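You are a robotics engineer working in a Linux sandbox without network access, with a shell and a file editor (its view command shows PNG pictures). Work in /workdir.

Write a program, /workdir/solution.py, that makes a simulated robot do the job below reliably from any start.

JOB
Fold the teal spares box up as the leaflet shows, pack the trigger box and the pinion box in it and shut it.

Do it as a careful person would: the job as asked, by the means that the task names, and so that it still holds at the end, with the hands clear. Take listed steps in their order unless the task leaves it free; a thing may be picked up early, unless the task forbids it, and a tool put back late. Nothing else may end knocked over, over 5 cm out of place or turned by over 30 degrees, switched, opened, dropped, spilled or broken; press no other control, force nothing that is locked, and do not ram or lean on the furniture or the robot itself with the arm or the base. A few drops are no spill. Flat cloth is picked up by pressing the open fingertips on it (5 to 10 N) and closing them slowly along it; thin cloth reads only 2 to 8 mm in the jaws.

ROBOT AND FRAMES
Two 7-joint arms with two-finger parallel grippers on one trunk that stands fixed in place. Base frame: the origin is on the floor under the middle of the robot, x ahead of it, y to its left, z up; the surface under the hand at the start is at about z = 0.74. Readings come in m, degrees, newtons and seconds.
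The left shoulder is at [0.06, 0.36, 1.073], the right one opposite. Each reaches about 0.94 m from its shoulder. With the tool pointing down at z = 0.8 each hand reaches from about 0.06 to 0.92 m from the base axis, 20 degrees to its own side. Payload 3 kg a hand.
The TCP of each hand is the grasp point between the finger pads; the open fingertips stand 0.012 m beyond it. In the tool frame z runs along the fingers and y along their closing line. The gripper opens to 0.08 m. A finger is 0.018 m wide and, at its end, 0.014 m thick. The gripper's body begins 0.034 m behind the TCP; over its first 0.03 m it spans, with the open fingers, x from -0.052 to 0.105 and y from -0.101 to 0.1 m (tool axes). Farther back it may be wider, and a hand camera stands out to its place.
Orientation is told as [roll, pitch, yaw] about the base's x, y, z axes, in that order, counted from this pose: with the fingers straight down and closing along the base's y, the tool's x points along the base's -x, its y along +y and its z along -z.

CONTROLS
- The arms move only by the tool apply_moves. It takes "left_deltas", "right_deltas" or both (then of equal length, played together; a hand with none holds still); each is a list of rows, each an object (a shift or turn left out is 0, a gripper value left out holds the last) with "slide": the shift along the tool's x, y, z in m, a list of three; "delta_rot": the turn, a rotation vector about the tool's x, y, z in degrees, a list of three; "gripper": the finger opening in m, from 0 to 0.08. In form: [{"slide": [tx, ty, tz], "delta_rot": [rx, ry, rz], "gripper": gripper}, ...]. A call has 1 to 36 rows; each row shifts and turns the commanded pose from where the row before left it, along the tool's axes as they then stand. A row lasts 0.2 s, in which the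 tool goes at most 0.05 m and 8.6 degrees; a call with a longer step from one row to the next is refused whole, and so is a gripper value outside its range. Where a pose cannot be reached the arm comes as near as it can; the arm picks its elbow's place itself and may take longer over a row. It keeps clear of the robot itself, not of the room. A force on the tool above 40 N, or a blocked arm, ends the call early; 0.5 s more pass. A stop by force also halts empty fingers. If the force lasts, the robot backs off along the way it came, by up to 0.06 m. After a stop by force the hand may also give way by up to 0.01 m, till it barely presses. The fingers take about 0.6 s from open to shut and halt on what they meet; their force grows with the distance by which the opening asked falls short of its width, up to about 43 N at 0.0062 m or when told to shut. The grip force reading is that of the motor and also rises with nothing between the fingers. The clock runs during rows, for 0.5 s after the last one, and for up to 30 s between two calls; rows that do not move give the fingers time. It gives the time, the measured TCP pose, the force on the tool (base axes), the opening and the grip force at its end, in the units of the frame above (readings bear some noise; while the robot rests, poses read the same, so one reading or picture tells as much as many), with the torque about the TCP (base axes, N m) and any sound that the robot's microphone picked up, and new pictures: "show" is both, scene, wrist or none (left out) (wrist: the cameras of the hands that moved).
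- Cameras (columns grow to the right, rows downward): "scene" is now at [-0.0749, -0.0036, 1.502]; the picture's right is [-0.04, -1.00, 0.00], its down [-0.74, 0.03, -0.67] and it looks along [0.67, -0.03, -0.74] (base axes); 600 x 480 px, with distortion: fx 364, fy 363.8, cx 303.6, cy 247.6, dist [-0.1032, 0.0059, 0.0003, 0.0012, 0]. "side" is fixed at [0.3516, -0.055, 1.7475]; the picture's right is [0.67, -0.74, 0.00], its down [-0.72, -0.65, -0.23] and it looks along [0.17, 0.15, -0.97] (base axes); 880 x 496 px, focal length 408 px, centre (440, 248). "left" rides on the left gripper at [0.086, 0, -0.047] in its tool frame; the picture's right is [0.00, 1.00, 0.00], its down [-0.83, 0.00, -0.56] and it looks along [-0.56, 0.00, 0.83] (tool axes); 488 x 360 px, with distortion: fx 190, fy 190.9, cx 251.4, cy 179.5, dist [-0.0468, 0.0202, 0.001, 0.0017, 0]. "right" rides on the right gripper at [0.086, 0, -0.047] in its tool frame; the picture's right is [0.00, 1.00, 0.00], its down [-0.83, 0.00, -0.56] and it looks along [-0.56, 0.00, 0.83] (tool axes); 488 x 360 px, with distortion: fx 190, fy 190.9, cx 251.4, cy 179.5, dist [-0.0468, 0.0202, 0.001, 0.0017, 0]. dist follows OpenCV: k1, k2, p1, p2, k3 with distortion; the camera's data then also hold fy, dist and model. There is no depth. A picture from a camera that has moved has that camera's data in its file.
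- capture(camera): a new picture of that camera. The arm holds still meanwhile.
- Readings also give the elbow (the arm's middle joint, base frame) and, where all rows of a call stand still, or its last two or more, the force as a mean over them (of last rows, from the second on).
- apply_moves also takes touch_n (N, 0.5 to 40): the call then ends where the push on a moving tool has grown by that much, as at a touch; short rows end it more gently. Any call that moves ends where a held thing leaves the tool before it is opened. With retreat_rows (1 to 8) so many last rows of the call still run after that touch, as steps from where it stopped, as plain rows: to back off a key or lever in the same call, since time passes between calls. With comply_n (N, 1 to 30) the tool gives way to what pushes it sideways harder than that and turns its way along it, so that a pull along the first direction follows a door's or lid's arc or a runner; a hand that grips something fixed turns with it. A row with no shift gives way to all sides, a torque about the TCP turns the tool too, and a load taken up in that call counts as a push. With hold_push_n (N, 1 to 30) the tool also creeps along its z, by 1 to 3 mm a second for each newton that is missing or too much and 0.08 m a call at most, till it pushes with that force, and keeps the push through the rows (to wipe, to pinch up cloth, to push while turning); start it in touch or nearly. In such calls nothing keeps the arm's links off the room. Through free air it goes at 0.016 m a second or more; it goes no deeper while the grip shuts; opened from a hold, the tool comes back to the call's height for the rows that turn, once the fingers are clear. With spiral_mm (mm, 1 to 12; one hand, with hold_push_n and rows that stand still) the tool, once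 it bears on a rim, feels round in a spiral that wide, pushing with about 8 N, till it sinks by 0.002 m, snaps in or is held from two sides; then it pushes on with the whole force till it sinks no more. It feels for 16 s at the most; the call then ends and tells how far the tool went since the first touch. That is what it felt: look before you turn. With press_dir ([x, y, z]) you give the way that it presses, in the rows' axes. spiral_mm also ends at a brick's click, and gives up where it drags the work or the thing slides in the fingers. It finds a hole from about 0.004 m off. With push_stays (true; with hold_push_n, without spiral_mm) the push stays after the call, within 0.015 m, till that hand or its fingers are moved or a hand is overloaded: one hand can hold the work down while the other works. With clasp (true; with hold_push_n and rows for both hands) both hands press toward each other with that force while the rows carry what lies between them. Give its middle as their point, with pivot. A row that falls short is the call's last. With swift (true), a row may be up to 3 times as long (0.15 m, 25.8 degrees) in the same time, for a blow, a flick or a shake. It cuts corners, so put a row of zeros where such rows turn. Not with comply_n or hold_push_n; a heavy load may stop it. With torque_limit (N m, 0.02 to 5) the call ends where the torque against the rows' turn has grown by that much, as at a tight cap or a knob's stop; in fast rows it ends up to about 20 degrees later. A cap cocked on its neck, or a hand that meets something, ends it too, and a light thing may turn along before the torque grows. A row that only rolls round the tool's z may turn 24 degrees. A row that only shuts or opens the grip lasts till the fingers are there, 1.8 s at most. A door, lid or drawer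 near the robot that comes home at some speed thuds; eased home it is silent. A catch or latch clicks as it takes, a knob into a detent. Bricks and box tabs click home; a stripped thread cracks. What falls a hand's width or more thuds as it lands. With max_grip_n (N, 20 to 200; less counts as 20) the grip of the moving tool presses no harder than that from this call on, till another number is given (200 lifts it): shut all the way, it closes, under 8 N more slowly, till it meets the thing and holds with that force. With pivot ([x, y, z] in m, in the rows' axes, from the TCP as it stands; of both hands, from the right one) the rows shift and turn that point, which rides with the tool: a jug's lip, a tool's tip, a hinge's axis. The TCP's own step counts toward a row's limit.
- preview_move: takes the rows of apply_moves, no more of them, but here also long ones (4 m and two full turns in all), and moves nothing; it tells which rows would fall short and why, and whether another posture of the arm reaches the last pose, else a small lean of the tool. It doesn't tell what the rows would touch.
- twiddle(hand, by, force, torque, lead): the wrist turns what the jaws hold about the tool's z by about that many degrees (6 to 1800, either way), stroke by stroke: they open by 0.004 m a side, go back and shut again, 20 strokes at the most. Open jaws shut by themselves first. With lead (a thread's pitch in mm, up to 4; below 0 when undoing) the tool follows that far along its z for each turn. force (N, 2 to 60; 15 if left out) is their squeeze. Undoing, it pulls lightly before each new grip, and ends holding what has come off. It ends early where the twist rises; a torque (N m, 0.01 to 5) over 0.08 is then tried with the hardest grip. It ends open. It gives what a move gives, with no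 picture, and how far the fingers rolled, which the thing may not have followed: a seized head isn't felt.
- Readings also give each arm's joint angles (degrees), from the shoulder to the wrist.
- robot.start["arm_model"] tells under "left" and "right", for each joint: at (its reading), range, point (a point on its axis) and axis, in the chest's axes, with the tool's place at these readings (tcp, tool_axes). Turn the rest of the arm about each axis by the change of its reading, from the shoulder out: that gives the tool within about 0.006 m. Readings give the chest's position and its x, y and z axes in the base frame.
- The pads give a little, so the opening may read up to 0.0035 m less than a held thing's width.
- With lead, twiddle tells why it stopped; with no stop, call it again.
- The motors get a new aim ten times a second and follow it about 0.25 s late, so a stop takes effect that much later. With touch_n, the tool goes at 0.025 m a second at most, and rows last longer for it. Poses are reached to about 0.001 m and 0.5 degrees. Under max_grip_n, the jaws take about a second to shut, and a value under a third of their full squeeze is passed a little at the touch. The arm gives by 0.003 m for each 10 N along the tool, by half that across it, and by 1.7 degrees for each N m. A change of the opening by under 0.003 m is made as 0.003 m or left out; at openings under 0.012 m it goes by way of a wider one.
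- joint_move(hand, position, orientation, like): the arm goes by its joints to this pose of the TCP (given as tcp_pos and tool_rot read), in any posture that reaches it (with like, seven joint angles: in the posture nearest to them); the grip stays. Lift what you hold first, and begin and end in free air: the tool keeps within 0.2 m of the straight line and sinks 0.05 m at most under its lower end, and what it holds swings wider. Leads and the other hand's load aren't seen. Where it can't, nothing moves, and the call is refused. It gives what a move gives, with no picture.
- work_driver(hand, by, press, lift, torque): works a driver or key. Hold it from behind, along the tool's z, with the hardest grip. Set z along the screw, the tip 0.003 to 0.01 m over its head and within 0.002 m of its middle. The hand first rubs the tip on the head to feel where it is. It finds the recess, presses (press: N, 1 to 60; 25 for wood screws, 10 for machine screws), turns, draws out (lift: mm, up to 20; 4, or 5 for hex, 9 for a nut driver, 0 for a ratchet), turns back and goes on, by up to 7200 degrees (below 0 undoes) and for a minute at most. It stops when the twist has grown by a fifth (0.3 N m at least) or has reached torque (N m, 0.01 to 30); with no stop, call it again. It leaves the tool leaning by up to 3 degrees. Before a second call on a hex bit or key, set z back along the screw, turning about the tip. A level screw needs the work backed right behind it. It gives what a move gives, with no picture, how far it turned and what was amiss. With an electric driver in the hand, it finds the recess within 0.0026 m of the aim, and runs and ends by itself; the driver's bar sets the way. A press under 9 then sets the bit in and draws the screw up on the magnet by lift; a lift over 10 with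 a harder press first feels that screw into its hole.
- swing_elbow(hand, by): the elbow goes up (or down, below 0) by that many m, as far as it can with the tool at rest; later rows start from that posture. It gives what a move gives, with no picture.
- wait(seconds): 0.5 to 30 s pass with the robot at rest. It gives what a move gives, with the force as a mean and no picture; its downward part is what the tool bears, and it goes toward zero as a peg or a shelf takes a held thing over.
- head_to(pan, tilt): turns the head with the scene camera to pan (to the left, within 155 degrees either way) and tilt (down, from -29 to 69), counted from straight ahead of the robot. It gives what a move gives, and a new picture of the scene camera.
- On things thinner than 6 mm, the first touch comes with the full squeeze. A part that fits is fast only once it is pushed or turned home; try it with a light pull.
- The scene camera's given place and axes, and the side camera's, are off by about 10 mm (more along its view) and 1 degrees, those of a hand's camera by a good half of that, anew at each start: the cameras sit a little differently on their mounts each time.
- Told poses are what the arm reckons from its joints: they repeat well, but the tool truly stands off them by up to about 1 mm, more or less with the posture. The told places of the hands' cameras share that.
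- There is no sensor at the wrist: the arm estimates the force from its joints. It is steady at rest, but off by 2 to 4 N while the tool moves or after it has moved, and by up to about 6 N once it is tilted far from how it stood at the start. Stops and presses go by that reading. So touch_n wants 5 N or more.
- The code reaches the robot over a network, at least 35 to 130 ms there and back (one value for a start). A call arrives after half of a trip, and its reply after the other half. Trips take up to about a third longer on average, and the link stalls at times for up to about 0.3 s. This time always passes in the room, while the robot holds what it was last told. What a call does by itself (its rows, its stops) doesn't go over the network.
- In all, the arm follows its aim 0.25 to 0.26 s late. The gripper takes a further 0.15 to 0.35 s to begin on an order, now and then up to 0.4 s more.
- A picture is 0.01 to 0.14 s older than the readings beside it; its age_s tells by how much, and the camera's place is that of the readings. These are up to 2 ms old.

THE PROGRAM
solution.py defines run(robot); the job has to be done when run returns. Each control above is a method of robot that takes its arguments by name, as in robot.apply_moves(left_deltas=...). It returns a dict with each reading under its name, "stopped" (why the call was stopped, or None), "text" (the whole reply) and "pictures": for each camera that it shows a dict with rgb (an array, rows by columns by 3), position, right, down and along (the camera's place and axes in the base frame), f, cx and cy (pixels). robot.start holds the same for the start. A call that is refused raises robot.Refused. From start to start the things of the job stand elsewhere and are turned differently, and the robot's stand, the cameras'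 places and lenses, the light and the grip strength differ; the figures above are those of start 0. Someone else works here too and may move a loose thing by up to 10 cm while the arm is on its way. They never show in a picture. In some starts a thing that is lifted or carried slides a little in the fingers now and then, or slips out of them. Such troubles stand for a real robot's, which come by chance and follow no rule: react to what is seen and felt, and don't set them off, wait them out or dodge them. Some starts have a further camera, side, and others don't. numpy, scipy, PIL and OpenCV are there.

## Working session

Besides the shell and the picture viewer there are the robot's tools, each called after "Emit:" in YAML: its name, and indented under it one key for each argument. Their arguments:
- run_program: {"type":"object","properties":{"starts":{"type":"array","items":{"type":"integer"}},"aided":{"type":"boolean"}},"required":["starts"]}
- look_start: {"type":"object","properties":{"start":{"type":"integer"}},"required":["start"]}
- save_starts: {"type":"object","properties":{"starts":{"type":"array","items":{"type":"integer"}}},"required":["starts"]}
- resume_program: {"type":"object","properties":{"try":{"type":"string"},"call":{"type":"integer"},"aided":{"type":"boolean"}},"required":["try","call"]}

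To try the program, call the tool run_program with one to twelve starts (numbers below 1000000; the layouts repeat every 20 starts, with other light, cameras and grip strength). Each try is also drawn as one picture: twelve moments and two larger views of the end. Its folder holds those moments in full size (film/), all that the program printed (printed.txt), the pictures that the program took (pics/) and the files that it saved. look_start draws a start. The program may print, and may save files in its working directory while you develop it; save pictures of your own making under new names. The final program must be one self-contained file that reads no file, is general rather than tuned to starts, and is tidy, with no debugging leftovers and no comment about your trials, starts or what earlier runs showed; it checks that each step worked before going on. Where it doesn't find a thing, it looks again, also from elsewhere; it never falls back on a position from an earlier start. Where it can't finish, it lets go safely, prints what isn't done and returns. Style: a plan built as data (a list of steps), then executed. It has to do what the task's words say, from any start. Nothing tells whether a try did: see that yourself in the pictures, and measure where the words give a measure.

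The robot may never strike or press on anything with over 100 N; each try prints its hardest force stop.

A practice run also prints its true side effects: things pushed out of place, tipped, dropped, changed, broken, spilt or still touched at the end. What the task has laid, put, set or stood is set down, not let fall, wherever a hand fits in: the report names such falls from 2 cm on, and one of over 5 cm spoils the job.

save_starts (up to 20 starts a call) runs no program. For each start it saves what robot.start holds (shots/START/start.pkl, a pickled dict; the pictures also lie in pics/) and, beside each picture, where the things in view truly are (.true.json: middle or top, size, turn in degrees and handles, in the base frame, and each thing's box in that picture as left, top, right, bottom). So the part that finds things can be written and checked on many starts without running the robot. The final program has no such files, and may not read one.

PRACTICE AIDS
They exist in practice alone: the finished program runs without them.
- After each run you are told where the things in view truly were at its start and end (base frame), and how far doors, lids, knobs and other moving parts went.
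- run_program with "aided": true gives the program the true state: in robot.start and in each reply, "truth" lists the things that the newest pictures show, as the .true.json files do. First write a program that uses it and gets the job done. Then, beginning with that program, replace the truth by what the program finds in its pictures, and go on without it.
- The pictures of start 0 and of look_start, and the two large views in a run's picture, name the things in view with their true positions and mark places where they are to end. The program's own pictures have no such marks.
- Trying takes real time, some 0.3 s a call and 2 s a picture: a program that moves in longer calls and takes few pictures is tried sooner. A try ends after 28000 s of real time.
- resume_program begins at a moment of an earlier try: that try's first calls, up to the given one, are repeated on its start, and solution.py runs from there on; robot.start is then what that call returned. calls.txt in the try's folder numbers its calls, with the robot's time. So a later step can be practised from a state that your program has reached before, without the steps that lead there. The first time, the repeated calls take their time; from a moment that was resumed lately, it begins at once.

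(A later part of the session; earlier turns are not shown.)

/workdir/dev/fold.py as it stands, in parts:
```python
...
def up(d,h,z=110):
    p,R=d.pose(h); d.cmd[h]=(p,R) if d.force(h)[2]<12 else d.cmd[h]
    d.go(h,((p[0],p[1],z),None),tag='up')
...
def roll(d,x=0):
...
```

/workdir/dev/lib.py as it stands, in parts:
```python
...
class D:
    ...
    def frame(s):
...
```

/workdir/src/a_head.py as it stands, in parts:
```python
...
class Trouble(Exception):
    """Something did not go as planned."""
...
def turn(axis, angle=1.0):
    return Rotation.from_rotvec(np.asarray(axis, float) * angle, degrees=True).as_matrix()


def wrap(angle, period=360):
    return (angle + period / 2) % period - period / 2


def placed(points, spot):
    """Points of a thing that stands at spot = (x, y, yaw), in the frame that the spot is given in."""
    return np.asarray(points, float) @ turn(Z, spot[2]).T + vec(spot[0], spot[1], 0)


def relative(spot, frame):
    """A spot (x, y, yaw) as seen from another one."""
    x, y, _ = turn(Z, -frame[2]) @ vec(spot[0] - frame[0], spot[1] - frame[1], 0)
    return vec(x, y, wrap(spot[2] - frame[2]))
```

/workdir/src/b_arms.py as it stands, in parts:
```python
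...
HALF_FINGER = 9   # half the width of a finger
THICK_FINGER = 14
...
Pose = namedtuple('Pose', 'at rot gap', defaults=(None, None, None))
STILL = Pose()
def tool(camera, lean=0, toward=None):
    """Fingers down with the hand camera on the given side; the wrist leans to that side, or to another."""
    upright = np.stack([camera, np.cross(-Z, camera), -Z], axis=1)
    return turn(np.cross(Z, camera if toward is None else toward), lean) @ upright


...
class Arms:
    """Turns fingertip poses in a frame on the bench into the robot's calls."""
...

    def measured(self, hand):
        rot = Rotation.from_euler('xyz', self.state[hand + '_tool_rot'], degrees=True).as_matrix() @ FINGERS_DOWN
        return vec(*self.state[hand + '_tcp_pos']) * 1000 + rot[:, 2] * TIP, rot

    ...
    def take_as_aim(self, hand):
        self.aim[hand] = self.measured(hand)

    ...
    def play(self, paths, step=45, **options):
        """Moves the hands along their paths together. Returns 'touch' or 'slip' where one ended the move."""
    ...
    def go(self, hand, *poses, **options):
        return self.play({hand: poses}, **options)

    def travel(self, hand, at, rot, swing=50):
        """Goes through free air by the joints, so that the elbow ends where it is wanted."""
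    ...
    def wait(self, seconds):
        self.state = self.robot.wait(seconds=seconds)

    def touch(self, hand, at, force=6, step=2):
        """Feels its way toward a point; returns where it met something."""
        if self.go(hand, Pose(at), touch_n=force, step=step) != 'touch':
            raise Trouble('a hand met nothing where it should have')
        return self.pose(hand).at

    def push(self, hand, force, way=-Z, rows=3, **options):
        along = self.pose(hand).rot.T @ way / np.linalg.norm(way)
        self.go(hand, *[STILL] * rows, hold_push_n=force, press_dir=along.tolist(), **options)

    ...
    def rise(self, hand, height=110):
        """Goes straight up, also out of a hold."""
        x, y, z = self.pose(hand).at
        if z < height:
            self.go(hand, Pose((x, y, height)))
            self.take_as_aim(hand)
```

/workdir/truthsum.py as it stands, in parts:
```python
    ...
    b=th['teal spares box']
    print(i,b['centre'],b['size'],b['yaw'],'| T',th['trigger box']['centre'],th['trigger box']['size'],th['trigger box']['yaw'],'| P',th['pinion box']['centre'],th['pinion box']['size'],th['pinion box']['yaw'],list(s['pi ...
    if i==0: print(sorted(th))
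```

```bash
cd /workdir; python3 - <<'EOF'
s=open('src/b_arms.py').read()
s=s.replace('''    def touch(self, hand, at, force=6, step=2):
        """Feels its way toward a point; returns where it met something."""
        if self.go(hand, Pose(at), touch_n=force, step=step) != 'touch':
''','''    def touch(self, hand, *points, force=6, step=2):
        """Feels its way through the points; returns where it met something."""
        if self.go(hand, *map(Pose, points), touch_n=force, step=step) != 'touch':
''')
s=s.replace('''        """Goes straight up, also out of a hold."""
        x, y, z = self.pose(hand).at
        if z < height:
            self.go(hand, Pose((x, y, height)))
            self.take_as_aim(hand)
''','''        """Goes straight up. A hand that was pressing ends too low, so it measures and goes on."""
        for _ in range(2):
            self.take_as_aim(hand)
            x, y, z = self.pose(hand).at
            if z < height - 2:
                self.go(hand, Pose((x, y, height)))
''')
s=s.replace('''    def measured(self, hand):''','''    def shift_frame(self, by):
        self.frame = vec(*placed(by, self.frame)[:2], self.frame[2])

    def measured(self, hand):''')
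open('src/b_arms.py','w').write(s)
EOF
cat > src/c_model.py <<'EOF'
# ---------------------------------------------------------------- the things of the job

CARD = 3.0
WALL_HEIGHT = 48.0

Panel = namedtuple('Panel', 'parent hinge out length outline')


def panel(parent, out, hinge, outline):
    """A panel whose crease lies `hinge` along `out`; its outline is given as (depth, across) on the flat blank."""
    across = Y if out[0] else X
    points = np.array([out * (hinge + depth) + across * side + Z * CARD / 2 for depth, side in outline])
    if np.cross(points, np.roll(points, -1, axis=0))[:, 2].sum() < 0:
        points = points[::-1]
    return Panel(parent, out * hinge, out, max(depth for depth, _ in outline), points)


def mirrored(half):
    return half + [(depth, -side) for depth, side in half[::-1]]


def blank():
    panels = {
        'base': panel(None, Y, -81.5, mirrored([(0, 91.5), (163, 91.5)])),
        'front wall': panel('base', -Y, 81.5, mirrored([(0, 93), (45, 93)])),
        'wall top': panel('front wall', -Y, 126.5, mirrored([(0, 87), (6.5, 87)])),
        'inner wall': panel('wall top', -Y, 133, mirrored([(0, 87), (42, 87), (42, 69), (44.6, 69), (44.6, 33),
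                                                           (42, 33)])),
        'back wall': panel('base', Y, 81.5, mirrored([(0, 91.5), (45.5, 91.5)])),
        'lid': panel('back wall', Y, 127, mirrored([(0, 87), (153, 87)])),
        'flap': panel('lid', Y, 280, mirrored([(0, 82), (36, 71)])),
    }
    for name, sign in (('far', 1), ('near', -1)):
        side = f'{name} side'
        panels[side] = panel('base', X * sign, 91.5, mirrored([(0, 78), (45.5, 78)]))
        panels[f'{name} front ear'] = panel(side, -Y, 78, [(depth, sign * x) for depth, x in (
            (0, 94.5), (58, 94.5), (58, 126), (38, 135.5), (0, 135.5))])
        panels[f'{name} back ear'] = panel(side, Y, 78, [(depth, sign * x) for depth, x in (
            (0, 94.5), (52, 94.5), (52, 126), (33, 135.5), (0, 135.5))])
        panels[f'{name} wing'] = panel('lid', X * sign, 87, [
            (0, 133), (9, 135), (20, 145), (30, 160), (37, 173), (37, 262), (0, 275)])
    return panels


PANELS = blank()
ITEMS = {'trigger box': (75, 45, 28), 'pinion box': (50, 40, 32)}
Item = namedtuple('Item', 'spot size')


def on_chain(angles, reach, proud=0.0):
    """A point `reach` along the back wall, the lid or the flap (by how many angles are given), outside it."""
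    at, slope = vec(0, 81.5, CARD / 2), 0
    for angle, length in zip(angles, [45.5, 153][:len(angles) - 1] + [reach]):
        slope += angle
        at = at + length * vec(0, cos(slope), sin(slope))
    return at + (CARD / 2 + proud) * vec(0, sin(slope), -cos(slope))


EOF
cat > src/e_job.py <<'EOF'
# ---------------------------------------------------------------- the work

def corner_at(at, lean, side=Y):
    """Pose of a hand that leans to one side and has the other corner of its fingertips at a point."""
    return Pose(vec(*at) + HALF_FINGER * (side * cos(lean) - Z * sin(lean)), tool(side, lean))


def under_lid(wall, lid, length, lean):
    """The lid's end rests on the fingers' side, a little above their tips."""
    pose = corner_at(on_chain((wall, lid), length), lean)
    return pose._replace(at=pose.at + 19 * pose.rot[:, 2])


def behind_lid(wall, lid, reach, lean):
    return corner_at(on_chain((wall, lid), reach), lean)


def behind_wall(wall, reach, lean):
    return corner_at(on_chain((wall,), reach), lean)


def finger_on_lid(wall, lid, reach, lean=55):
    """The open jaws stand along y, and the front finger's outer corner is on the lid."""
    return Pose(on_chain((wall, lid), reach) + (40 + THICK_FINGER) * vec(0, cos(lean), -sin(lean)), tool(-X, lean, Y))


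def astride(wall, lid):
    """The front finger is on the lid while the rear one backs the back wall."""
    back = on_chain((wall,), 35)
    reach = min(np.arange(40, 120, 0.1),
                key=lambda r: abs(np.linalg.norm(on_chain((wall, lid), r) - back) - 80 - THICK_FINGER))
    _, dy, dz = on_chain((wall, lid), reach) - back
    return finger_on_lid(wall, lid, reach, np.degrees(np.arctan2(dz, -dy)))


def on_flap(lid, flap, reach, proud=0):
    return corner_at(on_chain((87, lid, flap), reach, proud), 35, -Y)


class Job:
    def __init__(self, robot):
        self.robot, self.arms, self.eyes = robot, Arms(robot), Eyes(robot)
        self.angles = self.eyes.angles
        self.work_place = None
        self.clicked = False

    # ---- looking

    def stand_aside(self):
        """Takes both hands out of the head's view of the bench."""
        arms = self.arms
        arms.frame = vec(0, 0, 0)
        arms.play({LEFT: [Pose((450, 400, 280), gap=80)], RIGHT: [Pose((450, -350, 280), gap=80)]})

    def survey(self):
        self.stand_aside()
        for pan, tilt in ((5, 54), (25, 50), (-20, 50)):
            self.robot.head_to(pan=pan, tilt=tilt)
            if self.eyes.search_box():
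                self.arms.frame = self.eyes.box
                return
        raise Trouble('the spares box is not to be seen')

    def feel_bench(self):
        arms = self.arms
        arms.travel(RIGHT, (0, -35, 200), tool(-Y))
        arms.go(RIGHT, Pose((0, -35, 30)))
        arms.bench += arms.touch(RIGHT, (0, -35, -20), step=1.5)[2] - CARD
        self.eyes.bench = arms.bench
        arms.rise(RIGHT, 200)

    def calibrate(self):
        """Views the flat blank from several sides, which tells how the cameras sit on their mounts."""
        views = []
        for hand, stations in ((RIGHT, ((0, -50, -Y), (0, -200, -Y), (60, -20, -X), (60, -150, -X))),
                               (LEFT, ((0, 250, Y), (0, 100, Y), (60, 220, -X), (60, 50, -X)))):
            for x, y, camera in stations:
                self.arms.travel(hand, (x, y, 190), tool(camera))
                views.append(self.eyes.view(hand))
            self.stand_aside()
            self.arms.frame = self.eyes.box
        if not self.eyes.calibrate(views + [self.eyes.view('scene')]):
            self.survey()
            raise Trouble('the views of the blank do not agree')
        self.arms.frame = self.eyes.box

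    def inspect(self, left=(200, 170), right=(-130, 170)):
        """Looks at the box from both sides and from the head; stations are (y, z)."""
        for _ in range(2):
            self.arms.frame = self.eyes.box
            self.arms.travel(RIGHT, (0, *right), tool(-Y))
            self.arms.travel(LEFT, (0, *left), tool(Y))
            if self.eyes.follow_box():
                self.arms.frame = self.eyes.box
                return
            self.survey()
        raise Trouble('the box does not look as it should')

    # ---- making room

    def make_room(self):
        """Sets aside what lies in the way and draws the box to where both hands can get round it."""
        if self.work_place is None:
            self.stand_aside()
            self.work_place = self.eyes.choose_work_place()
        for name in ITEMS:
            item = self.eyes.find_item(name)
            if item and in_the_way(item, self.work_place):
                self.carry(name, lambda: self.eyes.choose_parking(name, self.work_place), lift=12)
        self.arms.frame = self.eyes.box
        x, y, yaw = relative(self.work_place, self.eyes.box)
        if np.hypot(x, y) > 8 or abs(yaw) > 2:
            self.drag(vec(x, y, np.clip(yaw, -45, 45)))

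    def room_made(self):
        x, y, yaw = relative(self.work_place, self.eyes.box)
        items = [self.eyes.find_item(name) for name in ITEMS]
        return (np.hypot(x, y) < 15 and abs(yaw) < 3
                and not any(item and in_the_way(item, self.work_place) for item in items))

    def drag(self, to):
        arms, grip = self.arms, vec(0, -35, CARD)
        arms.travel(RIGHT, grip + Z * 170, tool(-Y))
        arms.go(RIGHT, Pose(grip + Z * 10, gap=80))
        grip = arms.touch(RIGHT, grip - Z * 8)
        arms.push(RIGHT, 10)
        arms.go(RIGHT, Pose(placed(grip, to), turn(Z, to[2]) @ tool(-Y)), step=10, hold_push_n=10)
        arms.rise(RIGHT, 170)
        self.eyes.box = vec(*placed((to[0], to[1], 0), arms.frame)[:2], arms.frame[2] + to[2])

    # ---- folding

    def prise(self, hand, hinge, out, length, rot, gap, preload=8, angle=32):
        """Presses on a flat panel's cut edge and lifts it by friction, so that it stays off the bench."""
        arms = self.arms

        def at(reach, z):
            return hinge + out * reach + Z * z

        arms.go(hand, Pose(at(length + 14, 60), rot, gap), Pose(at(length + 14, 6)))
        floor = arms.touch(hand, at(length + 14, -5), force=5, step=1)[2]
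        edge = arms.touch(hand, at(length + 14, floor + 1), at(length, floor + 1))
        arms.shift_frame(out * ((edge - hinge) @ out - HALF_FINGER - length))
        stroke = [at(HALF_FINGER - preload + length * cos(a), floor + 0.3 + length * sin(a))
                  for a in (0, *np.linspace(0, angle, 7))]
        arms.go(hand, Pose(at(length + HALF_FINGER + 1, floor + 0.3)), *map(Pose, stroke))
        arms.go(hand, Pose(at(length + HALF_FINGER + 5, length * sin(angle))))
        return floor

    def crease(self, hand, name, along, rot, gap, angle, lean=28):
        """Bends a panel of the flat blank up and over to an angle, holds it there and lets it spring back."""
        arms, out, length = self.arms, PANELS[name].out, PANELS[name].length
        hinge = PANELS[name].hinge + along

        def finger(reach, z, tilt=0):
            leaning = turn(np.cross(Z, out), tilt)
            return Pose(hinge + out * reach + Z * z + leaning @ out * HALF_FINGER, leaning @ rot, gap)

        start = min(self.angles[name], 65)
        if start < 20:
            self.prise(hand, hinge, out, length, rot, gap, angle=np.degrees(np.arcsin(24 / length)) * 0.45 + 17.6)
            start = np.degrees(np.arcsin(7.3 / length))
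        else:
            arms.go(hand, finger(length + 5, 70))
        low = max(length * sin(start) - 7, 1.2)
        overlap = length * sin(start) - low
        path = [finger(length + 5, low + 0.3)]
        for a in np.linspace(start, 70, 9):
            tilt = max(0, a - 25) * 0.36
            path.append(finger(length * cos(a) + 1.5 * sin(a) - 3 - overlap * sin(tilt),
                               0.3 + length * sin(a) - overlap * cos(tilt), tilt))
        for a in np.linspace(85, angle, 7):
            reach = length - HALF_FINGER
            path.append(finger(reach * cos(a) + 1.5 * sin(a), 1.5 + reach * sin(a) - 1.5 * cos(a),
                               min(lean, 16 + (a - 70) * 0.3)))
        self.angles[name] = 0.57 * angle
        arms.go(hand, *path, step=15)
        arms.wait(8)
        arms.go(hand, *path[-2:-7:-1], finger(length * 0.8, length - 5, 14), finger(length + 10, length + 40, 10),
                step=25)

    def fold_far(self, name, y, gap, angle):
        """The left hand folds a panel on the far side toward the robot; the right one holds."""
        arms, rot = self.arms, tool(-X, 20)
        hold = vec(-35, y * 0.94, 6 if y == 0 else 8)
        arms.travel(LEFT, (60, 200 + y * 0.46, 200), tool(-X))
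        arms.travel(RIGHT, (-60, -150 + y * 0.46, 200), rot)
        arms.play({LEFT: [Pose((155, y, 150), gap=gap)], RIGHT: [Pose((-60, hold[1], 150), gap=80)]})
        arms.go(RIGHT, Pose((-35, hold[1], 60)))
        arms.hold(RIGHT, hold, 30, vec(-0.2, 0, -1))
        self.crease(LEFT, name, Y * y, tool(-X), gap, angle)
        arms.rise(RIGHT)
        arms.play({LEFT: [Pose((60, 200 + y * 0.6, 200), tool(-X), 80)], RIGHT: [Pose((-100, -100 + y * 0.6, 170))]})

    def fold_near(self, name, y, gap, angle, hold, hold_gap, swing):
        """The right hand folds a panel on the near side away from the robot; the left one holds."""
        arms, hold = self.arms, vec(*hold)
        arms.travel(LEFT, (60, 200 + y * 0.5, 200), tool(X, -3), swing)
        arms.travel(RIGHT, (-150, -60 + y * 0.6, 150), tool(-X))
        arms.go(LEFT, Pose((hold[0], hold[1], 110), tool(X, -2), hold_gap), Pose((hold[0], hold[1], 60)))
        arms.hold(LEFT, hold, 30, vec(-0.1, 0, -1))
        arms.go(RIGHT, Pose((-170, y - 40, 110), gap=gap))
        self.crease(RIGHT, name, Y * y, tool(-X), gap, angle)
        arms.rise(LEFT)
        arms.play({LEFT: [Pose((0, 220 + y * 0.8, 200), gap=80)], RIGHT: [Pose((-60, -200 + y, 200), gap=80)]})

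    def fold_flap(self, angle):
        arms = self.arms
        arms.travel(LEFT, (0, 380, 200), tool(Y))
        arms.travel(RIGHT, (0, 0, 200), tool(-Y, 15))
        arms.go(RIGHT, Pose((0, 172, 100), tool(-Y, 12), 80))
        arms.hold(RIGHT, vec(0, 172, 5), 30, vec(0, -0.1, -1))
        self.crease(LEFT, 'flap', Y * 0, tool(Y), 80, angle, lean=22)
        arms.rise(RIGHT)
        arms.play({LEFT: [Pose((0, 380, 200))], RIGHT: [Pose((0, 0, 200))]})

    def fold_ears(self, end, reach, hold):
        """Swings the two ears at the front or back end inward with the outside of a finger."""
        arms, sign = self.arms, 1 if end == 'back' else -1
        hand, holder = (LEFT, RIGHT) if end == 'back' else (RIGHT, LEFT)
        arms.play({holder: [Pose((0, hold, 100), gap=80)], hand: [Pose((0, 150 * sign, 100), gap=50)]})
        arms.hold(holder, vec(0, hold, CARD), 20)
        for name, side in ((f'far {end} ear', 1), (f'near {end} ear', -1)):
            def finger(a, clear=0, z=None):
                along, face = vec(-side * sin(a), sign * cos(a), 0), vec(side * cos(a), sign * sin(a), 0)
                offset = abs(face[0]) * THICK_FINGER / 2 + abs(face[1]) * HALF_FINGER + CARD / 2 + clear
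                # The finger rises on its way, which keeps the ear's lower corner off the card under it.
                height = 7 + 11 * sin(max(a, 0)) if z is None else z
                return Pose(vec(side * 60.5, sign * 78, height) + reach * along + offset * face)

            if self.angles[name] >= EAR_FOLDED[0]:
                continue
            self.angles[name] = 84
            arms.go(hand, finger(-28, 8, 70), finger(-28, 8, 60), finger(-28, 8), *map(finger, np.linspace(-28, 20, 5)))
            arms.go(hand, *map(finger, np.linspace(32, 90, 6)))
            arms.go(hand, *map(finger, np.linspace(100, 132, 4)))
            arms.wait(7)
            arms.go(hand, *[finger(a, 0, z) for a, z in ((119, 14), (106, 12), (93, 10), (80, 8))],
                    finger(76, 10, 7), STILL, finger(76, 10, 62))
        arms.rise(holder)
        arms.go(hand, Pose((0, 170 * sign, 150), gap=80))

    def raise_front_wall(self):
        arms = self.arms
        arms.play({LEFT: [Pose((0, 35, 100), gap=80)], RIGHT: [Pose((0, -192, 120), gap=80)]})
        arms.hold(LEFT, vec(0, 35, CARD), 28)
        floor = 0
        if self.angles['front wall'] < 20:
            floor = self.prise(RIGHT, vec(0, -126.6, 0), -Y, 51, tool(-Y), 80, preload=7, angle=40)

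        def finger(reach, z, lean=22, overlap=0):
            pose = corner_at((0, -81.5 - reach, z + floor), lean, -Y)
            return pose._replace(at=pose.at + overlap * pose.rot[:, 2])

        self.angles.update({'front wall': 51, 'wall top': 10, 'inner wall': 10})
        arms.go(RIGHT, finger(102, 1.2, 0), step=15)
        for sweep in ((8, 12, 16, 20, 25), (30, 35, 40), (47, 54, 60)):
            arms.go(RIGHT, *[finger(91 * cos(a), 91 * sin(a), min(22, a - 8), 11) for a in sweep], step=15)
        arms.go(RIGHT, finger(26, 59), finger(14, 56), step=15)
        arms.go(RIGHT, finger(3, 55), finger(-1, 55), step=15)
        arms.wait(5)
        arms.go(RIGHT, finger(30, 50), finger(70, 50), finger(90, 130))
        arms.rise(LEFT)

    def roll_inner_wall(self):
        """One finger backs the front wall while the other rolls the inner wall over it, down to its slots."""
        arms = self.arms

        def jaws(slope, reach, gap=None, lean=25, wall=90):
            top = np.clip(slope - 24, slope * 0.45, 97)
            hinge = vec(0, -81.5 - 44.9 * cos(wall) + 6.6 * sin(top), 46.4 + 6.6 * cos(top))
            face, closing = vec(0, -cos(slope), sin(slope)), vec(0, cos(lean), sin(lean))
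            contact = (hinge + reach * vec(0, sin(slope), cos(slope))
                       + (CARD / 2 + max(0, -THICK_FINGER * closing @ face)) * face)
            gap = gap or (contact[1] + 84.5) / cos(lean)
            return Pose(contact - closing * gap / 2, tool(-X, lean, -Y), gap)

        arms.go(LEFT, Pose((0, 60, 100), gap=80))
        arms.hold(LEFT, vec(0, 60, CARD), 28)
        arms.go(RIGHT, Pose((0, -190, 130), tool(-X, 25, -Y), 40), Pose((0, -178, 60)))
        arms.go(RIGHT, Pose((0, -134, 70)), jaws(22, 26, 40, wall=82), step=20)
        arms.go(RIGHT, jaws(35, 25, 40), jaws(45, 25, 40), step=8)
        arms.go(RIGHT, jaws(60, 26, 44), jaws(75, 31, 48), step=8)
        arms.go(RIGHT, jaws(88, 37), step=8)
        arms.take_as_aim(LEFT)
        arms.go(LEFT, Pose((0, 60, 20)), Pose((0, 64, 58), tool(Y, 8)), Pose((0, 108, 62), tool(Y)))
        for slope, lean in ((105, 16), (120, 8), (135, 2), (150, 0)):
            arms.go(RIGHT, jaws(slope, 38, lean=lean), step=5)
        arms.hold(LEFT, vec(0, 108, CARD), 30)
        at, gap = arms.pose(RIGHT).at, arms.gap(RIGHT)
        for shift, opening in ((3, gap - 6), (7, 0)):
            while arms.go(RIGHT, Pose(at - Y * shift, gap=opening), STILL, STILL, STILL) == 'slip':
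                pass
        for force in (15, 24):
            arms.push(RIGHT, force, -Y, rows=8)
        self.angles.update({'front wall': 89, 'wall top': 80, 'inner wall': 100})
        arms.rise(LEFT, 60)
        arms.go(RIGHT, Pose(gap=40), STILL)
        arms.rise(RIGHT, 150)
        arms.go(LEFT, Pose((0, 180, 150)))

    def seat_tabs(self):
        arms = self.arms
        arms.go(RIGHT, Pose((0, -78, 100), gap=80), Pose((0, -78, 62)))
        arms.touch(RIGHT, (0, -78, 40))
        for force in (10, 20, 30):
            arms.push(RIGHT, force, rows=8)
            self.clicked |= 'click' in arms.state['text']
        self.angles.update({'wall top': 90, 'inner wall': 90})
        arms.rise(RIGHT, 150)

    def hold_base(self, force):
        self.arms.go(RIGHT, Pose((0, -35, 90), tool(-Y), 80))
        self.arms.hold(RIGHT, vec(0, -35, CARD), force)

    def hold_front_wall(self, lean):
        self.arms.go(RIGHT, Pose((0, -80, 110), tool(-Y, lean), 80))
        self.arms.hold(RIGHT, vec(0, -80, 52), 20)

    def leave_back_wall(self, reach):
        arms = self.arms
        arms.go(LEFT, behind_wall(70, reach, 28), behind_wall(50, reach, 28), Pose((0, 300, 45)),
                Pose((0, 330, 200), tool(Y)), Pose((0, 330, 270)))
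        arms.rise(RIGHT, 55)
        arms.go(RIGHT, Pose((0, -90, 110)))

    def raise_back_wall(self):
        """Curls the lid up to get at the back wall, then lifts that by its upper crease."""
        arms, length = self.arms, 189
        arms.go(LEFT, Pose((0, 340, 150), gap=80))
        self.hold_base(30)
        self.prise(LEFT, vec(0, 127, 0), Y, length, tool(Y), 80, preload=5, angle=42)
        arms.go(LEFT, Pose((0, 341, 90), tool(Y, 25)), Pose((0, 341, 7)), Pose((0, 314, 7)))
        self.angles.update({'back wall': 45, 'lid': 43})
        arms.go(LEFT, under_lid(3, 14, length, 25), under_lid(6, 22, length, 32), under_lid(9, 28, length, 45),
                behind_lid(10, 32, 168, 55), behind_lid(12, 45, 160, 55), behind_lid(12, 60, 150, 55),
                behind_lid(10, 75, 135, 52), step=20)
        arms.go(LEFT, behind_lid(8, 80, 85, 48), behind_lid(8, 82, 40, 36), corner_at((0, 134, 20), 28),
                corner_at((0, 134, 8), 22), step=15)
        arms.touch(LEFT, corner_at((0, 120, 7.5), 22).at)
        for sweep in (((8, 22), (8, 22), (16, 22), (26, 23)), ((36, 25), (48, 27), (60, 28)),
                      ((72, 28), (84, 28), (92, 28))):
            arms.go(LEFT, *[behind_wall(a, 40, lean) for a, lean in sweep], step=10)
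        arms.wait(2)
        self.leave_back_wall(40)

    def lay_lid_back(self):
        """Lays the lid on the bench, where its wings and flap can be creased against a hold."""
        arms = self.arms
        self.hold_front_wall(30)
        arms.go(LEFT, Pose((0, 60, 270), gap=80), Pose((0, 60, 190)))
        self.angles.update({'back wall': 2, 'lid': 7})
        arms.go(LEFT, *[Pose((0, 105 + 150 * cos(a), 36 + 150 * sin(a))) for a in range(90, 0, -15)], step=30)
        arms.go(LEFT, Pose((0, 240, 45)), Pose((0, 180, 45)))
        arms.go(LEFT, Pose((0, 180, 14)), step=10)
        arms.hold(LEFT, vec(0, 180, CARD), 15)
        arms.wait(8)
        arms.rise(LEFT)
        arms.rise(RIGHT)

    def stand_lid_up(self):
        arms, length = self.arms, 153
        arms.go(LEFT, Pose((0, 340, 150), gap=80))
        self.hold_base(25)
        arms.go(LEFT, Pose((0, 325, 90), tool(Y, 25)), Pose((0, 320, 7)), Pose((0, 278, 7)))
        self.angles.update({'back wall': 45, 'lid': 23})
        arms.go(LEFT, under_lid(6, 12, length, 25), under_lid(12, 17, length, 32), under_lid(18, 20, length, 45),
                behind_lid(24, 24, 132, 55), step=20)
        arms.go(LEFT, behind_lid(30, 32, 124, 55), behind_lid(35, 40, 114, 55), behind_lid(40, 45, 99, 52),
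                behind_lid(45, 42, 60, 45), step=20)
        arms.go(LEFT, corner_at((0, 132, 60), 34), corner_at((0, 132, 20), 26), behind_wall(40, 35, 26), step=15)
        arms.go(LEFT, *[behind_wall(a, 35, 28) for a in (60, 75, 92)], step=10)
        arms.wait(6)
        self.leave_back_wall(35)

    def shut(self):
        """Brings the lid down and tucks its flap in; the flap's spring against the inner wall keeps it shut."""
        arms = self.arms
        wall, lid, flap = (self.angles[name] for name in ('back wall', 'lid', 'flap'))
        arms.travel(LEFT, (0, 330, 200), tool(-X, 30, Y))
        self.hold_front_wall(40)
        self.angles.update({'back wall': 88, 'lid': 92, 'flap': 87})
        arms.go(LEFT, Pose((0, 260, 120), tool(-X, 55, Y), 80), finger_on_lid(wall - 3, lid + 3, 135),
                finger_on_lid(wall + 3, max(lid + 3, 36), 125), step=20)
        for pose in (finger_on_lid(58, max(lid, 42), 100), finger_on_lid(70, 48, 88), astride(80, 52), astride(87, 52)):
            arms.go(LEFT, pose, step=15)
        arms.take_as_aim(RIGHT)
        arms.go(RIGHT, Pose((0, -85, 56)), corner_at((0, -125, 80), 35, -Y))
        arms.go(RIGHT, corner_at((0, -125, 80), 35, -Y))
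        arms.go(LEFT, astride(87, 62), astride(87, 73), step=15)
        arms.go(RIGHT, on_flap(73, flap, 22, 12), on_flap(73, flap, 22), step=10)
        arms.go(RIGHT, *[on_flap(73, a, 22) for a in np.linspace(flap, 108, 5)[1:]], step=5)
        for lid, flap, reach in ((77, 104, 21), (82, 100, 18)):
            arms.play({LEFT: [astride(87, lid)], RIGHT: [on_flap(lid, flap, reach)]}, step=3)
        arms.go(RIGHT, corner_at((0, -85, 64), 35, -Y), corner_at((0, -150, 90), 35, -Y), step=15)
        arms.go(LEFT, astride(88, 87), astride(88, 90), step=5)
        at = arms.pose(LEFT).at
        arms.go(LEFT, Pose(at + vec(0, 3, 10)), Pose(at + vec(0, 6, 100)), Pose((0, 200, 170)))

    def press_lid(self):
        """Fingertips that lie on both the lid and the front wall bring the lid level and no deeper."""
        arms = self.arms
        arms.go(RIGHT, Pose((0, -70, 100), gap=80), Pose((0, -70, 70)))
        arms.touch(RIGHT, (0, -70, 40))
        arms.push(RIGHT, 14, rows=15)
        arms.rise(RIGHT, 150)

    # ---- carrying the part boxes

    def approach(self, name):
        """Hovers over an item, ready to take it across its width; the arms' frame is then the item's."""
        arms, eyes = self.arms, self.eyes
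        item = eyes.find_item(name)
        if item is None:
            self.stand_aside()
            item = eyes.find_item(name)
        for _ in range(4):
            if item is None:
                break
            arms.frame = vec(item.spot[0], item.spot[1], 45 + wrap(item.spot[2] - 45, 180))
            arms.travel(RIGHT, (0, 0, 150), tool(-X))
            arms.go(RIGHT, Pose((0, 0, 100), gap=item.size[1] + 22))
            near = eyes.find_item(name, RIGHT)
            if near and np.hypot(*relative(near.spot, item.spot)[:2]) < 25:
                arms.frame = vec(near.spot[0], near.spot[1], arms.frame[2] + wrap(near.spot[2] - arms.frame[2], 180))
                return near
            arms.rise(RIGHT, 170)
            if near is None:
                self.stand_aside()
            item = near or eyes.find_item(name)
        raise Trouble(f'the {name} is not to be seen')

    def carry(self, name, choose_spot, lift, floor=0):
        arms = self.arms
        item = self.approach(name)
        spot, width, grip = choose_spot(), item.size[1], 7
        arms.go(RIGHT, Pose((0, 0, 55), tool(-X), width + 22))
        if arms.go(RIGHT, Pose((0, 0, grip)), touch_n=7, step=4):
            raise Trouble(f'the fingers met something on their way down to the {name}')
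        arms.go(RIGHT, Pose(gap=0), STILL)
        if abs(arms.gap(RIGHT) + 1.5 - width) > 5:
            raise Trouble(f'the {name} is not in the jaws')
        slipped = arms.go(RIGHT, Pose((0, 0, grip + lift)), step=15)
        arms.frame = spot
        slipped = slipped or arms.go(RIGHT, Pose((0, 0, grip + lift), tool(-X)), step=20)
        slipped = slipped or arms.go(RIGHT, Pose((0, 0, grip + min(lift, floor + 15))), step=10)
        if slipped or arms.gap(RIGHT) < width - 7:
            raise Trouble(f'the {name} slipped out of the jaws')
        arms.touch(RIGHT, (0, 0, floor + 1.5), force=5, step=1.5)
        arms.go(RIGHT, Pose(gap=width + 8), STILL)
        arms.rise(RIGHT, 150)

    def pack(self, name, at):
        box = self.eyes.box
        self.carry(name, lambda: vec(*placed((*at, 0), box)[:2], box[2] + 90), WALL_HEIGHT + 17, CARD)

    def packed(self, name):
        item = self.eyes.find_item(name, RIGHT)
        if item is None:
            return False
        x, y, _ = np.abs(placed(cuboid(item.size), relative(item.spot, self.eyes.box))).max(axis=0)
        return x < 80 and y < 66 and item.size[2] < 42

    def let_go(self):
        """Sets down what the right hand may hold, opens both hands and takes them up and apart."""
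        arms = self.arms
        for hand in HANDS:
            arms.take_as_aim(hand)
        for hand in HANDS:
            try:
                arms.go(hand, Pose(gap=min(arms.gap(hand) + 10, 80)), STILL)
                arms.rise(hand, 170)
            except Trouble as trouble:
                print(f'The {hand} hand could not rise freely: {trouble}')
        self.stand_aside()


EOF
cat > src/f_plan.py <<'EOF'
# ---------------------------------------------------------------- the plan

EAR_FOLDED = (72, 100)
Step = namedtuple('Step', 'name act check view', defaults=(None, None))

LID_DOWN = {'left': (200, 170), 'right': (-130, 170)}
LID_UP = {'left': (330, 270), 'right': (-130, 170)}
AT_LID = {'left': (330, 170), 'right': (0, 170)}


def folded(**ranges):
    """A check that the panels, named with underscores, stand within these angles."""
    return lambda job: all(low <= job.angles[name.replace('_', ' ')] <= high for name, (low, high) in ranges.items())


def do(method, *args, **options):
    return lambda job: method(job, *args, **options)


PLAN = [
    Step('find the blank', do(Job.survey)),
    Step('feel the height of the bench', do(Job.feel_bench)),
    Step('calibrate the cameras', do(Job.calibrate)),
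    Step('make room', do(Job.make_room), Job.room_made, LID_DOWN),
    Step('fold the far side', do(Job.fold_far, 'far side', 0, 80, 158), folded(far_side=(83, 97)), LID_DOWN),
    Step('fold the near side', do(Job.fold_near, 'near side', -15, 80, 158, (35, 25, 4), 80, 62),
         folded(near_side=(83, 97)), LID_DOWN),
    Step('fold the front ears', do(Job.fold_ears, 'front', 40, 62),
         folded(far_front_ear=EAR_FOLDED, near_front_ear=EAR_FOLDED), LID_DOWN),
    Step('fold the back ears', do(Job.fold_ears, 'back', 36, -55),
         folded(far_back_ear=EAR_FOLDED, near_back_ear=EAR_FOLDED), LID_DOWN),
    Step('raise the front wall', do(Job.raise_front_wall), folded(front_wall=(35, 90)), LID_DOWN),
    Step('roll the inner wall over', do(Job.roll_inner_wall), folded(front_wall=(82, 97)), LID_DOWN),
    Step('seat its tabs', do(Job.seat_tabs), lambda job: job.clicked, LID_DOWN),
    Step('raise the back wall', do(Job.raise_back_wall), folded(back_wall=(30, 90)), LID_UP),
    Step('lay the lid back', do(Job.lay_lid_back), folded(back_wall=(-5, 8), lid=(-5, 14)), AT_LID),
    Step('fold the far wing', do(Job.fold_far, 'far wing', 218, 40, 162), folded(far_wing=(84, 100)), AT_LID),
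    Step('fold the near wing', do(Job.fold_near, 'near wing', 192, 20, 162, (40, 230, 6), 60, 70),
         folded(near_wing=(84, 100)), AT_LID),
    Step('fold the flap', do(Job.fold_flap, 116), folded(flap=(50, 78)), AT_LID),
    Step('stand the lid up', do(Job.stand_lid_up), folded(back_wall=(30, 70)), LID_UP),
    Step('pack the trigger box', do(Job.pack, 'trigger box', (33, 20)), do(Job.packed, 'trigger box'), LID_UP),
    Step('pack the pinion box', do(Job.pack, 'pinion box', (-33, -30)), do(Job.packed, 'pinion box'), LID_UP),
    Step('shut the lid', do(Job.shut), folded(back_wall=(80, 95), lid=(80, 100)), LID_UP),
    Step('press the lid level', do(Job.press_lid), folded(back_wall=(83, 95), lid=(85, 97)), LID_UP),
]


def carry_out(job, step, attempts=3):
    why = None
    for _ in range(attempts):
        try:
            step.act(job)
            why = None
        except (Trouble, job.robot.Refused) as trouble:
            why = trouble
            print(f'{step.name}: {trouble}')
            job.let_go()
        if step.view:
            job.inspect(**step.view)
        if step.check(job) if step.check else why is None:
            return
    raise Trouble(why or 'it does not look right')


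def run(robot):
    job = Job(robot)
    for index, step in enumerate(PLAN):
        try:
            carry_out(job, step)
        except (Trouble, robot.Refused) as trouble:
            print(f'Could not {step.name}: {trouble}')
            print('Not done:', ', '.join(left.name for left in PLAN[index:]))
            job.let_go()
            return
    job.stand_aside()
    print('The spares box is folded, packed and shut.')
EOF
```

```text
(no output)
```

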